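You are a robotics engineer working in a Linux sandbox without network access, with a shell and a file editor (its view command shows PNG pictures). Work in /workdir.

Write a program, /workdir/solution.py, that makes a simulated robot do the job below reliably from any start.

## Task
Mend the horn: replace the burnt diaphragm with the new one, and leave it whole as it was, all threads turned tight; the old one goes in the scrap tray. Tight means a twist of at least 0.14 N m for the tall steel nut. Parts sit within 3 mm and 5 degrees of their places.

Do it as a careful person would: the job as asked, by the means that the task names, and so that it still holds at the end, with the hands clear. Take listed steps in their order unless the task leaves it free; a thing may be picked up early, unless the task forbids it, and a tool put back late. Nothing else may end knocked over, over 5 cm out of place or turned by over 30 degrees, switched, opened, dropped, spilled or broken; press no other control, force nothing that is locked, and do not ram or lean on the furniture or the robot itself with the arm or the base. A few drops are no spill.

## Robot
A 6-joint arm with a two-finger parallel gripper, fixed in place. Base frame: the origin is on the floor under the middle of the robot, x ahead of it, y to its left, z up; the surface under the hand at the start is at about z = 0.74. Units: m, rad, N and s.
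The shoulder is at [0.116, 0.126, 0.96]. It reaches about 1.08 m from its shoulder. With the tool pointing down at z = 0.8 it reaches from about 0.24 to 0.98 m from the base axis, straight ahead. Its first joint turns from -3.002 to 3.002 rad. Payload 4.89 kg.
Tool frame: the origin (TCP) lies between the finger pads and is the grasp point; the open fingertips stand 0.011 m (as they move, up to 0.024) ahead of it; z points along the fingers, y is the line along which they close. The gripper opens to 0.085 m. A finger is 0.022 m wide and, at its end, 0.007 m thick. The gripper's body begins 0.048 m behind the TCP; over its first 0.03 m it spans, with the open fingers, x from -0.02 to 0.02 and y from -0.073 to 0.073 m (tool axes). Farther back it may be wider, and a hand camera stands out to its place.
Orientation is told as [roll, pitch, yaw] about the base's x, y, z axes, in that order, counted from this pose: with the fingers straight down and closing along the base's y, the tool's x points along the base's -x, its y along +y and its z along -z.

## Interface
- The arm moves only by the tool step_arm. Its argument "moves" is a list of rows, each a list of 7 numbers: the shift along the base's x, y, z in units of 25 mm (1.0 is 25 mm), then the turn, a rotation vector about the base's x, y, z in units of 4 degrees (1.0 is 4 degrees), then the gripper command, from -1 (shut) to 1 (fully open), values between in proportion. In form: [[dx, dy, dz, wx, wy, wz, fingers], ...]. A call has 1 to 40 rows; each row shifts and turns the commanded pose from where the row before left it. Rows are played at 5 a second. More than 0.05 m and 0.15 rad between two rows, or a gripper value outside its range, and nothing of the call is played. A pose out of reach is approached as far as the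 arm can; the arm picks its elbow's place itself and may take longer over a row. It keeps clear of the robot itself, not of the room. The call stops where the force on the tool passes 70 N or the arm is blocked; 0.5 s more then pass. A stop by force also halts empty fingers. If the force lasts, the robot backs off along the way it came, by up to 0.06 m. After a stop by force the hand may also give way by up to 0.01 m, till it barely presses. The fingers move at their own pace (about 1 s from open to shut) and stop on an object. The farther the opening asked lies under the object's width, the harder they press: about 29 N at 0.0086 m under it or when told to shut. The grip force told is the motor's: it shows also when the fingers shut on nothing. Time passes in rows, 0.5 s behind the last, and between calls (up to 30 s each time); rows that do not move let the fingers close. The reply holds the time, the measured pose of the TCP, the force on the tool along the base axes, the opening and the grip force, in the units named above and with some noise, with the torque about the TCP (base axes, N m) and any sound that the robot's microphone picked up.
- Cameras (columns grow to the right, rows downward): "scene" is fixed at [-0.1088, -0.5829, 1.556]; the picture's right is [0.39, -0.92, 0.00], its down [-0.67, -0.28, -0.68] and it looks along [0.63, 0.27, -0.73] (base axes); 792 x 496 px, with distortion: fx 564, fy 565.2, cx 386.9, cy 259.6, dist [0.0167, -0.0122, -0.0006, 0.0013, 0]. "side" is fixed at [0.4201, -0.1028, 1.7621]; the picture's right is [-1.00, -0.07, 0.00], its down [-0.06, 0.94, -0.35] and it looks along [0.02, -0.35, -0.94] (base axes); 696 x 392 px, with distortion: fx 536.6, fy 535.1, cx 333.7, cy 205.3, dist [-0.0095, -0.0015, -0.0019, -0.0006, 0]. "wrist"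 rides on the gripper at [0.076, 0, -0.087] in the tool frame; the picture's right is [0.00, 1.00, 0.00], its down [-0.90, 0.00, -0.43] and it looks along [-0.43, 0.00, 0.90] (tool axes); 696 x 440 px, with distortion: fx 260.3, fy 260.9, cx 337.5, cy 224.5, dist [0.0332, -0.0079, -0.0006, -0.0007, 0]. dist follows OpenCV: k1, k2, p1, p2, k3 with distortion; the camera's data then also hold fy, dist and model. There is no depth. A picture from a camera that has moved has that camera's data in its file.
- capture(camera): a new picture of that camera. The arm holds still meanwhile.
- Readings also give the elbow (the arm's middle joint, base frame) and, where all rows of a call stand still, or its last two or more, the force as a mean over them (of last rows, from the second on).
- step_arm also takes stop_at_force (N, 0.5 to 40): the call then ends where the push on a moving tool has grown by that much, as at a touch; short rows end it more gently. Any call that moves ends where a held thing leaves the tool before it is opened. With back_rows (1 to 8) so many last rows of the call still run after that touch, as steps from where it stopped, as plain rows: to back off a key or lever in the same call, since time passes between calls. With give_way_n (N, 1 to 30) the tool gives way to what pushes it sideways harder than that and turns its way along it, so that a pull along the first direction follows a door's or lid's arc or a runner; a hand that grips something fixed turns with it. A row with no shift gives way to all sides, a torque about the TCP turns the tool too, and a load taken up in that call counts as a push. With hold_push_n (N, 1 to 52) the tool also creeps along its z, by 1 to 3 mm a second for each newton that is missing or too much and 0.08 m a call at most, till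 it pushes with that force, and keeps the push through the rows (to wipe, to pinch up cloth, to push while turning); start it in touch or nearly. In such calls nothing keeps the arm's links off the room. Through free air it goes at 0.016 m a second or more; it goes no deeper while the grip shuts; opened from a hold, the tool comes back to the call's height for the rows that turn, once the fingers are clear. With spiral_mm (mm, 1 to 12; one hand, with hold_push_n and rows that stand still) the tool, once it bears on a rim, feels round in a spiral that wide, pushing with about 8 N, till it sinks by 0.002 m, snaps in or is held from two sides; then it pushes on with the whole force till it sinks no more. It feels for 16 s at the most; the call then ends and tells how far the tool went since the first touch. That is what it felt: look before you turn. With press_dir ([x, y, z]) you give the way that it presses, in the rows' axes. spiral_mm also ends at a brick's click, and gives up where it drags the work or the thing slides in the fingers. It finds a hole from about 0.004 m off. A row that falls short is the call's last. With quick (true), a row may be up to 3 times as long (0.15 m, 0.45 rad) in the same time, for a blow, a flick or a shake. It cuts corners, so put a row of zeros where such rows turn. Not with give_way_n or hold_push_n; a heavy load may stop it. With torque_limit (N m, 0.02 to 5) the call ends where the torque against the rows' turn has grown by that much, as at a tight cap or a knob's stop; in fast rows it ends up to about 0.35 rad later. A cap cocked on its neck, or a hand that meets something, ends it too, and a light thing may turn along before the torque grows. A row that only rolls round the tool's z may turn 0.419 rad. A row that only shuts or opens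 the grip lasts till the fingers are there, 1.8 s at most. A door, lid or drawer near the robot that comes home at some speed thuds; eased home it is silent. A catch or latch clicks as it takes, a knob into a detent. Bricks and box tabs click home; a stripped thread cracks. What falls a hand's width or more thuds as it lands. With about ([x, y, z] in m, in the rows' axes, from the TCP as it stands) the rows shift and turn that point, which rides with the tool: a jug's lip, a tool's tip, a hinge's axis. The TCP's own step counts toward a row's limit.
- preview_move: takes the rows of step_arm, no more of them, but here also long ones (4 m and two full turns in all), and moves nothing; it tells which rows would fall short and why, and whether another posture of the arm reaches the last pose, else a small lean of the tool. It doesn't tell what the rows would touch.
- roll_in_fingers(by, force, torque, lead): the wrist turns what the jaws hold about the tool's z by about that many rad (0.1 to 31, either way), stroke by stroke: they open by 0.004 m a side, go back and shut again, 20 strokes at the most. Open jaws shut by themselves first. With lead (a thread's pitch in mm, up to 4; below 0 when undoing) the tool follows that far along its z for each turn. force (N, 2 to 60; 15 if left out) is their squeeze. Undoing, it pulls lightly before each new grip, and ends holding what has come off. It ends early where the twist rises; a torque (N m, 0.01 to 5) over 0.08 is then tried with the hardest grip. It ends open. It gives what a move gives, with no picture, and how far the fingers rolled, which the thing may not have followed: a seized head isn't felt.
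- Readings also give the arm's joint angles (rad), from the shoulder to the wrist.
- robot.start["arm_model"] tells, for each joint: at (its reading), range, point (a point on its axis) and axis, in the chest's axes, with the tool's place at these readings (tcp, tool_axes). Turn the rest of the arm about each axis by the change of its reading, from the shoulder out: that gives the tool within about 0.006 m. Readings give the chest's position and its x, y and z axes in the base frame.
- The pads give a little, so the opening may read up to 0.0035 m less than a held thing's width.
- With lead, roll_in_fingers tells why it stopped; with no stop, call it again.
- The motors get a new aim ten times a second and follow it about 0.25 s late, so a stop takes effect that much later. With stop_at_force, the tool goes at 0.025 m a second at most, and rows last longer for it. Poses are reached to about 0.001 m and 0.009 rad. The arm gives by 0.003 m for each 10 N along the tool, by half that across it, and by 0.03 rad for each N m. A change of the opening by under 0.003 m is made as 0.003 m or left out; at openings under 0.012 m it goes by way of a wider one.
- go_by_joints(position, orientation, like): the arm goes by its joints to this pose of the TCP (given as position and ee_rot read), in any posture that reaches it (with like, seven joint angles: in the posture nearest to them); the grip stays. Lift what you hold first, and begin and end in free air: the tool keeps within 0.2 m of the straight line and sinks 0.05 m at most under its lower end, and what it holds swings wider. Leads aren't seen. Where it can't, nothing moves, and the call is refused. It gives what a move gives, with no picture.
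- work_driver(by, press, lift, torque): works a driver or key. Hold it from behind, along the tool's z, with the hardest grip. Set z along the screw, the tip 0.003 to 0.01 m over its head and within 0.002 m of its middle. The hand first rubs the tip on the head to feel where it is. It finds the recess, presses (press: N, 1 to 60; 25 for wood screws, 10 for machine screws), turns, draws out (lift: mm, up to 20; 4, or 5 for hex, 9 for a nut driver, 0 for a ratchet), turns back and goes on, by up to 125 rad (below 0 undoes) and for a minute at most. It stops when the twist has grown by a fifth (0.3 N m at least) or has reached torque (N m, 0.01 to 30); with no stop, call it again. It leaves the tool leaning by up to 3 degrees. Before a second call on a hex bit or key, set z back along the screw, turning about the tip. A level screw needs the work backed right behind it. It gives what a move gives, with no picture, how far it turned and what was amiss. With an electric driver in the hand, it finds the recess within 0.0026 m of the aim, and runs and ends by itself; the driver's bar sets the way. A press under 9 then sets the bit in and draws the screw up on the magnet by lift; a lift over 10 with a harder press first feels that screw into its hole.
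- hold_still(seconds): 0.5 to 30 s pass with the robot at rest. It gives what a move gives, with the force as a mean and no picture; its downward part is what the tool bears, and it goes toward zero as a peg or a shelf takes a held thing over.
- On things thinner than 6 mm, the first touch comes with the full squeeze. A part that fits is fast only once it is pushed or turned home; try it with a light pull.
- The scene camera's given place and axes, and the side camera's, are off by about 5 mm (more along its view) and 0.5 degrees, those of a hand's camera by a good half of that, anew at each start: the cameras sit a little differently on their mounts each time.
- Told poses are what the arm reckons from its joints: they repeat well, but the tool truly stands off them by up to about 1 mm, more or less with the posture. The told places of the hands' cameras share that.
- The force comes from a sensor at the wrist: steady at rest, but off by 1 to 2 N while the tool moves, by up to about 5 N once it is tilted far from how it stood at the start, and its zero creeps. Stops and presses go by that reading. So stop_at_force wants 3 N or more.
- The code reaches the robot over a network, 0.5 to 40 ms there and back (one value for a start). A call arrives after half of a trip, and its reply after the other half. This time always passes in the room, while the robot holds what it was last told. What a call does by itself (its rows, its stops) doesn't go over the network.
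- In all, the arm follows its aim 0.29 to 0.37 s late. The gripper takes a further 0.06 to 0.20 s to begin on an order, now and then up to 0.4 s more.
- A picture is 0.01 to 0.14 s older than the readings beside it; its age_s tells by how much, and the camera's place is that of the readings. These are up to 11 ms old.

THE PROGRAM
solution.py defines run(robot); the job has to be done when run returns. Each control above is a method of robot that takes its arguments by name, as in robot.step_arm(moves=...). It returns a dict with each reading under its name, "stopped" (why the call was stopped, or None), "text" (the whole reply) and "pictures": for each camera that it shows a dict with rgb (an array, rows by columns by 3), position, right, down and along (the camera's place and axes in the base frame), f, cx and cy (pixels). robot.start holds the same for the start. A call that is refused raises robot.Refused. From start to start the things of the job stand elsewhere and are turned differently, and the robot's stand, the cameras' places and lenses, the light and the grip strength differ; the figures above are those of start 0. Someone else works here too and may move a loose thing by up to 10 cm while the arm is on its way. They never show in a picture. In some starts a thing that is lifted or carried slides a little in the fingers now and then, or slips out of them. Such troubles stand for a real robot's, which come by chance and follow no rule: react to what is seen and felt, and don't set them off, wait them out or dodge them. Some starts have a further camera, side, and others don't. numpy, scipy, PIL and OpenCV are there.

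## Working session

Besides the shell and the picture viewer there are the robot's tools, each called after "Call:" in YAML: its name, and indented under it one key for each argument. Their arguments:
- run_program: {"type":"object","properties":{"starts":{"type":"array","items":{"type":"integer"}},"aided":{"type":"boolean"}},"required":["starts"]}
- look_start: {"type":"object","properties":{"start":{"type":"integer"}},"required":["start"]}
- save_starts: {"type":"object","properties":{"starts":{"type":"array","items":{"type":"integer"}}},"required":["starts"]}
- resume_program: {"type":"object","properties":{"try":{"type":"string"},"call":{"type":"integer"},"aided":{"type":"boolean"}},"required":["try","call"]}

Start 0 reads:
time_s: 0.0
position: [0.5425, -0.0699, 1.1029]
ee_rot: [0.0, 0.0, -0.001]
force: [0.0, 0.0, 0.0]
wrist_torque: [0.0, -0.01, -0.01]
grip_width: 0.0851
grip_force: 0.1
joint angles: [-0.421, -0.051, 0.0, 1.723, 1.672, 1.571, -0.421]
elbow: [0.0431, 0.015, 1.3839]
chest position: [-0.0, -0.0001, 0.96]
chest axes: [[1.0, -0.0002, 0.0], [0.0002, 1.0, 0.0], [0.0, 0.0, 1.0]]
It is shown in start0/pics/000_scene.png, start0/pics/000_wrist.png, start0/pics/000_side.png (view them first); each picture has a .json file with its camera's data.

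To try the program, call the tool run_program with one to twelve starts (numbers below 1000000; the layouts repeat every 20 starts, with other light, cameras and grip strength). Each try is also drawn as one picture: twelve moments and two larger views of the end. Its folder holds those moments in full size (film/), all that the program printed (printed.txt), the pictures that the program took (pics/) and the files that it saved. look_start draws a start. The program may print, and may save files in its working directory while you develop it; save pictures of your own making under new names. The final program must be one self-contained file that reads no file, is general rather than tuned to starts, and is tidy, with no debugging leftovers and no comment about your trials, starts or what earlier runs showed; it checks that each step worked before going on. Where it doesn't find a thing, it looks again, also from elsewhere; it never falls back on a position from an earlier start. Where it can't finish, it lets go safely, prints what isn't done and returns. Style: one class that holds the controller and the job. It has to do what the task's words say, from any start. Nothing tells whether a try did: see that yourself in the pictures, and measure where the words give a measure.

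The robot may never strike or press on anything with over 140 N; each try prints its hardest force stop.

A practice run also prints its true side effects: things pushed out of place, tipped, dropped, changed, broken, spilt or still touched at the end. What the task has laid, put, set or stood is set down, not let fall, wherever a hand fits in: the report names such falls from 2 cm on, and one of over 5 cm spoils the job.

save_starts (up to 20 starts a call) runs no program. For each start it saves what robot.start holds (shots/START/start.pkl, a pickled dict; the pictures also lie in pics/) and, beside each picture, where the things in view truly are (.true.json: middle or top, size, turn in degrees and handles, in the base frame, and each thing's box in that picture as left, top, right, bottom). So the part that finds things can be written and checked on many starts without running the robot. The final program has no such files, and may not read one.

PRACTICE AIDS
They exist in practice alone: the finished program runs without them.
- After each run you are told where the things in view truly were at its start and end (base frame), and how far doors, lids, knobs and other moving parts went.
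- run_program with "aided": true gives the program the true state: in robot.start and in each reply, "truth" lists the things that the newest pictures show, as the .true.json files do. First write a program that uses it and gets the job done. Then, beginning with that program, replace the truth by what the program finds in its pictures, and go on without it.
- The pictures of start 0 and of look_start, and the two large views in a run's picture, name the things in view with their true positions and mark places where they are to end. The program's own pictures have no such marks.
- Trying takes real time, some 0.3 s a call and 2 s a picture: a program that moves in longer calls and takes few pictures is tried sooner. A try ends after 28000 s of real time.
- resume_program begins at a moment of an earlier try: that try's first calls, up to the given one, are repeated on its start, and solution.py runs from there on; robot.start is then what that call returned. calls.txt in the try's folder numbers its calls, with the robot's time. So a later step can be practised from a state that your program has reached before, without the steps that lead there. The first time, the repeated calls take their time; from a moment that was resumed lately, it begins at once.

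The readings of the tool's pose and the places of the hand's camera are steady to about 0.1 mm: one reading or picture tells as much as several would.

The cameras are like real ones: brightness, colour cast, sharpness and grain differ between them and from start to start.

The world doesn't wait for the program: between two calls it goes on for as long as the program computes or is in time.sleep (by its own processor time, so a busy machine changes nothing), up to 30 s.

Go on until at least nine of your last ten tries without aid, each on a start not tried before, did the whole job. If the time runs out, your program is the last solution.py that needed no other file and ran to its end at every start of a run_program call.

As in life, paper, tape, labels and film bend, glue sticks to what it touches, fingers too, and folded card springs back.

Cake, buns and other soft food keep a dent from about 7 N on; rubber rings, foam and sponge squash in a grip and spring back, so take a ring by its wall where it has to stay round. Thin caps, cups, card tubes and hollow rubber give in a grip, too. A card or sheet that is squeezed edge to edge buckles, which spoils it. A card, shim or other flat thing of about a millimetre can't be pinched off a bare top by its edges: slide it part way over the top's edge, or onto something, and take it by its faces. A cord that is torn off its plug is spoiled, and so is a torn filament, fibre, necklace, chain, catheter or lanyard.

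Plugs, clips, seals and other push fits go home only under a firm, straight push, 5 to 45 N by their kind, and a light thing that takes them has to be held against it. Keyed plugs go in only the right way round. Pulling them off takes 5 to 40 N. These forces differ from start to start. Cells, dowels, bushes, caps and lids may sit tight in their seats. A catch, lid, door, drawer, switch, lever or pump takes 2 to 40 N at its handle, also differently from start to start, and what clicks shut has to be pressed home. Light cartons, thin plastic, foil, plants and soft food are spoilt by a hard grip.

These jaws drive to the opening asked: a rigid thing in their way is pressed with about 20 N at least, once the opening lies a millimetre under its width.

```bash
cd /workdir; ls -laR . | head -50; for f in start0/pics/*.json; do echo $f; cat $f; echo; done; nproc; python3 -V
```

```text
.:
total 16
drwxr-xr-x  4 agent agent 4096 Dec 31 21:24 .
drwxr-xr-x 22 root  root  4096 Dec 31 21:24 ..
drwxr-xr-x  2 agent agent 4096 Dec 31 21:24 pics
drwxr-xr-x  3 agent agent 4096 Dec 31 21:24 start0

./pics:
total 8
drwxr-xr-x 2 agent agent 4096 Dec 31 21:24 .
drwxr-xr-x 4 agent agent 4096 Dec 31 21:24 ..

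./start0:
total 12
drwxr-xr-x 3 agent agent 4096 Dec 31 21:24 .
drwxr-xr-x 4 agent agent 4096 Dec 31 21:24 ..
drwxr-xr-x 2 agent agent 4096 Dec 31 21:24 pics

./start0/pics:
total 1304
drwxr-xr-x 2 agent agent   4096 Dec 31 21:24 .
drwxr-xr-x 3 agent agent   4096 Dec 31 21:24 ..
-rw-r--r-- 1 agent agent    278 Jan  1  1970 000_scene.json
-rw-r--r-- 1 agent agent 471566 Jan  1  1970 000_scene.png
-rw-r--r-- 1 agent agent    279 Jan  1  1970 000_side.json
-rw-r--r-- 1 agent agent 429400 Jan  1  1970 000_side.png
-rw-r--r-- 1 agent agent    278 Jan  1  1970 000_wrist.json
-rw-r--r-- 1 agent agent 408150 Jan  1  1970 000_wrist.png
start0/pics/000_scene.json
{"position": [-0.1088, -0.5829, 1.556], "right": [0.3892, -0.9212, 0.0], "down": [-0.6717, -0.2838, -0.6843], "along": [0.6304, 0.2663, -0.7292], "f": 564.0, "cx": 386.9, "cy": 259.6, "fy": 565.2, "dist": [0.0167, -0.0122, -0.0006, 0.0013, 0], "model": "radial", "age_s": 0.116}
start0/pics/000_side.json
{"position": [0.4201, -0.1028, 1.7621], "right": [-0.9978, -0.0662, 0.0], "down": [-0.062, 0.9351, -0.349], "along": [0.0231, -0.3482, -0.9371], "f": 536.6, "cx": 333.7, "cy": 205.3, "fy": 535.1, "dist": [-0.0095, -0.0015, -0.0019, -0.0006, 0], "model": "radial", "age_s": 0.095}
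start0/pics/000_wrist.json
{"position": [0.4663, -0.0693, 1.1894], "right": [0.0012, 1.0, -0.0008], "down": [0.9018, -0.0007, 0.4321], "along": [0.4321, -0.0013, -0.9018], "f": 260.3, "cx": 337.5, "cy": 224.5, "fy": 260.9, "dist": [0.0332, -0.0079, -0.0006, -0.0007, 0], "model": "radial", "age_s": 0.046}
2
Python 3.13.15
```

View /workdir/start0/pics/000_scene.png

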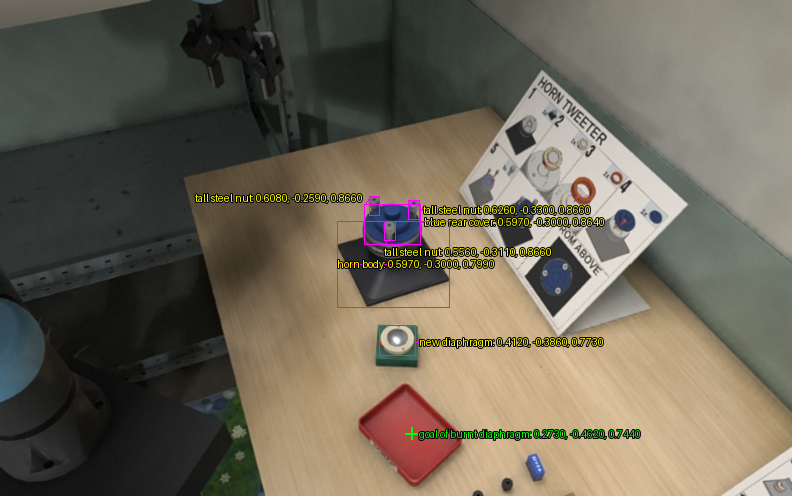

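View /workdir/start0/pics/000_wrist.png

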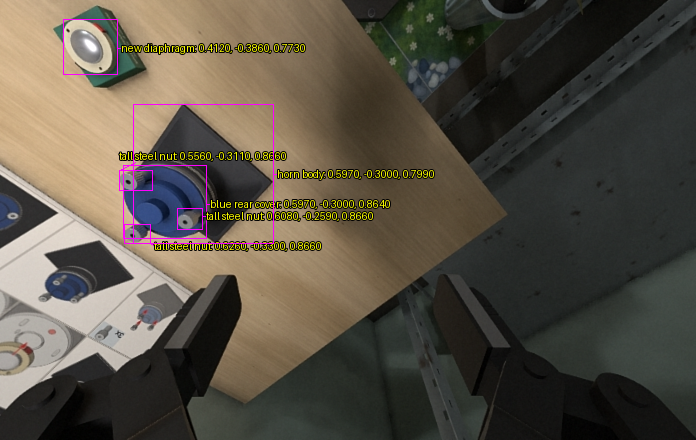

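View /workdir/start0/pics/000_side.png

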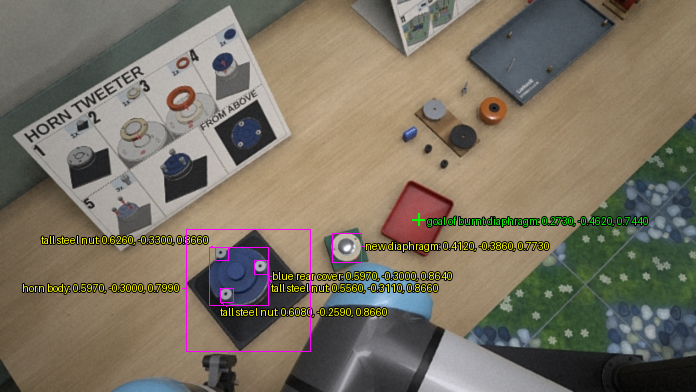

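Call:
save_starts:
  starts: [0,1,2,3,4,5,6,7,8,9,10,11,12,13,14,15,16,17,18,19]

```text
shots/0: start.pkl, pics/000_scene.true.json, pics/000_wrist.true.json, pics/000_side.true.json
shots/1: start.pkl, pics/000_scene.true.json, pics/000_wrist.true.json, pics/000_side.true.json
shots/2: start.pkl, pics/000_scene.true.json, pics/000_wrist.true.json, pics/000_side.true.json
shots/3: start.pkl, pics/000_scene.true.json, pics/000_wrist.true.json, pics/000_side.true.json
shots/4: start.pkl, pics/000_scene.true.json, pics/000_wrist.true.json, pics/000_side.true.json
shots/5: start.pkl, pics/000_scene.true.json, pics/000_wrist.true.json, pics/000_side.true.json
shots/6: start.pkl, pics/000_scene.true.json, pics/000_wrist.true.json, pics/000_side.true.json
shots/7: start.pkl, pics/000_scene.true.json, pics/000_wrist.true.json, pics/000_side.true.json
shots/8: start.pkl, pics/000_scene.true.json, pics/000_wrist.true.json, pics/000_side.true.json
shots/9: start.pkl, pics/000_scene.true.json, pics/000_wrist.true.json, pics/000_side.true.json
shots/10: start.pkl, pics/000_scene.true.json, pics/000_wrist.true.json, pics/000_side.true.json
shots/11: start.pkl, pics/000_scene.true.json, pics/000_wrist.true.json, pics/000_side.true.json
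shots/12: start.pkl, pics/000_scene.true.json, pics/000_wrist.true.json, pics/000_side.true.json
shots/13: start.pkl, pics/000_scene.true.json, pics/000_wrist.true.json, pics/000_side.true.json
shots/14: start.pkl, pics/000_scene.true.json, pics/000_wrist.true.json, pics/000_side.true.json
shots/15: start.pkl, pics/000_scene.true.json, pics/000_wrist.true.json, pics/000_side.true.json
shots/16: start.pkl, pics/000_scene.true.json, pics/000_wrist.true.json, pics/000_side.true.json
shots/17: start.pkl, pics/000_scene.true.json, pics/000_wrist.true.json, pics/000_side.true.json
shots/18: start.pkl, pics/000_scene.true.json, pics/000_wrist.true.json, pics/000_side.true.json
shots/19: start.pkl, pics/000_scene.true.json, pics/000_wrist.true.json, pics/000_side.true.json
```

```bash
cd /workdir; ls -R shots | head -40; cat shots/0/pics/*.true.json
```

```text
shots:
0
1
10
11
12
13
14
15
16
17
18
19
2
3
4
5
6
7
8
9

shots/0:
pics
start.pkl

shots/0/pics:
000_scene.json
000_scene.png
000_scene.true.json
000_side.json
000_side.png
000_side.true.json
000_wrist.json
000_wrist.png
000_wrist.true.json

shots/1:
pics
start.pkl
{"time_s": 0.0, "things": [{"name": "new diaphragm", "centre": [0.412, -0.386, 0.773], "size": [0.056, 0.06, 0.018], "yaw": -135.0, "tilt": 0, "foot_top_z": [0.764, 0.782], "box": [379, 325, 415, 355]}, {"name": "blue rear cover", "centre": [0.597, -0.3, 0.864], "size": [0.102, 0.102, 0.038], "yaw": -135.0, "tilt": 0, "foot_top_z": [0.845, 0.883], "box": [364, 204, 420, 244]}, {"name": "tall steel nut", "centre": [0.626, -0.33, 0.866], "size": [0.02, 0.02, 0.033], "yaw": -135.0, "tilt": 0, "foot_top_z": [0.85, 0.883], "box": [408, 200, 419, 219]}, {"name": "tall steel nut", "centre": [0.608, -0.259, 0.866], "size": [0.02, 0.02, 0.033], "yaw": -135.0, "tilt":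 0, "foot_top_z": [0.85, 0.883], "box": [369, 196, 379, 215]}, {"name": "tall steel nut", "centre": [0.556, -0.311, 0.866], "size": [0.02, 0.02, 0.033], "yaw": -135.0, "tilt": 0, "foot_top_z": [0.85, 0.883], "box": [384, 221, 395, 240]}, {"name": "scrap tray", "top": [0.273, -0.462, 0.744], "size": [0.124, 0.099], "yaw": -116.0}, {"name": "horn body", "centre": [0.597, -0.3, 0.799], "size": [0.17, 0.17, 0.118], "yaw": -135.0, "tilt": 0, "foot_top_z": [0.74, 0.858], "box": [337, 221, 449, 307]}]}{"time_s": 0.0, "things": [{"name": "new diaphragm", "centre": [0.412, -0.386, 0.773], "size": [0.056, 0.06, 0.018], "yaw": -135.0, "tilt": 0, "foot_top_z": [0.764, 0.782], "box": [332, 233, 361, 262]}, {"name": "blue rear cover", "centre": [0.597, -0.3, 0.864], "size": [0.102, 0.102, 0.038], "yaw": -135.0, "tilt": 0, "foot_top_z": [0.845, 0.883], "box": [209, 247, 268, 305]}, {"name": "tall steel nut", "centre": [0.626, -0.33, 0.866], "size": [0.02, 0.02, 0.033], "yaw": -135.0, "tilt": 0, "foot_top_z": [0.85, 0.883], "box": [215, 247, 228, 260]}, {"name": "tall steel nut", "centre": [0.608, -0.259, 0.866], "size": [0.02, 0.02, 0.033], "yaw": -135.0, "tilt": 0, "foot_top_z": [0.85, 0.883], "box": [220, 288, 233, 302]}, {"name": "tall steel nut", "centre": [0.556, -0.311, 0.866], "size": [0.02, 0.02, 0.033], "yaw": -135.0, "tilt": 0, "foot_top_z": [0.85, 0.883], "box": [254, 260, 267, 274]}, {"name": "scrap tray", "top": [0.273, -0.462, 0.744], "size": [0.124, 0.099], "yaw": -116.0}, {"name": "horn body", "centre": [0.597, -0.3, 0.799], "size": [0.17, 0.17, 0.118], "yaw": -135.0, "tilt": 0, "foot_top_z": [0.74, 0.858], "box": [186, 229, 310, 351]}]}{"time_s": 0.0, "things": [{"name": "new diaphragm", "centre": [0.412, -0.386, 0.773], "size": [0.056, 0.06, 0.018], "yaw": -135.0, "tilt":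 0, "foot_top_z": [0.764, 0.782], "box": [63, 19, 117, 74]}, {"name": "blue rear cover", "centre": [0.597, -0.3, 0.864], "size": [0.102, 0.102, 0.038], "yaw": -135.0, "tilt": 0, "foot_top_z": [0.845, 0.883], "box": [123, 165, 206, 238]}, {"name": "tall steel nut", "centre": [0.626, -0.33, 0.866], "size": [0.02, 0.02, 0.033], "yaw": -135.0, "tilt": 0, "foot_top_z": [0.85, 0.883], "box": [124, 224, 150, 243]}, {"name": "tall steel nut", "centre": [0.608, -0.259, 0.866], "size": [0.02, 0.02, 0.033], "yaw": -135.0, "tilt": 0, "foot_top_z": [0.85, 0.883], "box": [177, 208, 202, 229]}, {"name": "tall steel nut", "centre": [0.556, -0.311, 0.866], "size": [0.02, 0.02, 0.033], "yaw": -135.0, "tilt": 0, "foot_top_z": [0.85, 0.883], "box": [119, 170, 152, 190]}, {"name": "scrap tray", "top": [0.273, -0.462, 0.744], "size": [0.124, 0.099], "yaw": -116.0}, {"name": "horn body", "centre": [0.597, -0.3, 0.799], "size": [0.17, 0.17, 0.118], "yaw": -135.0, "tilt": 0, "foot_top_z": [0.74, 0.858], "box": [133, 104, 273, 243]}]}
```

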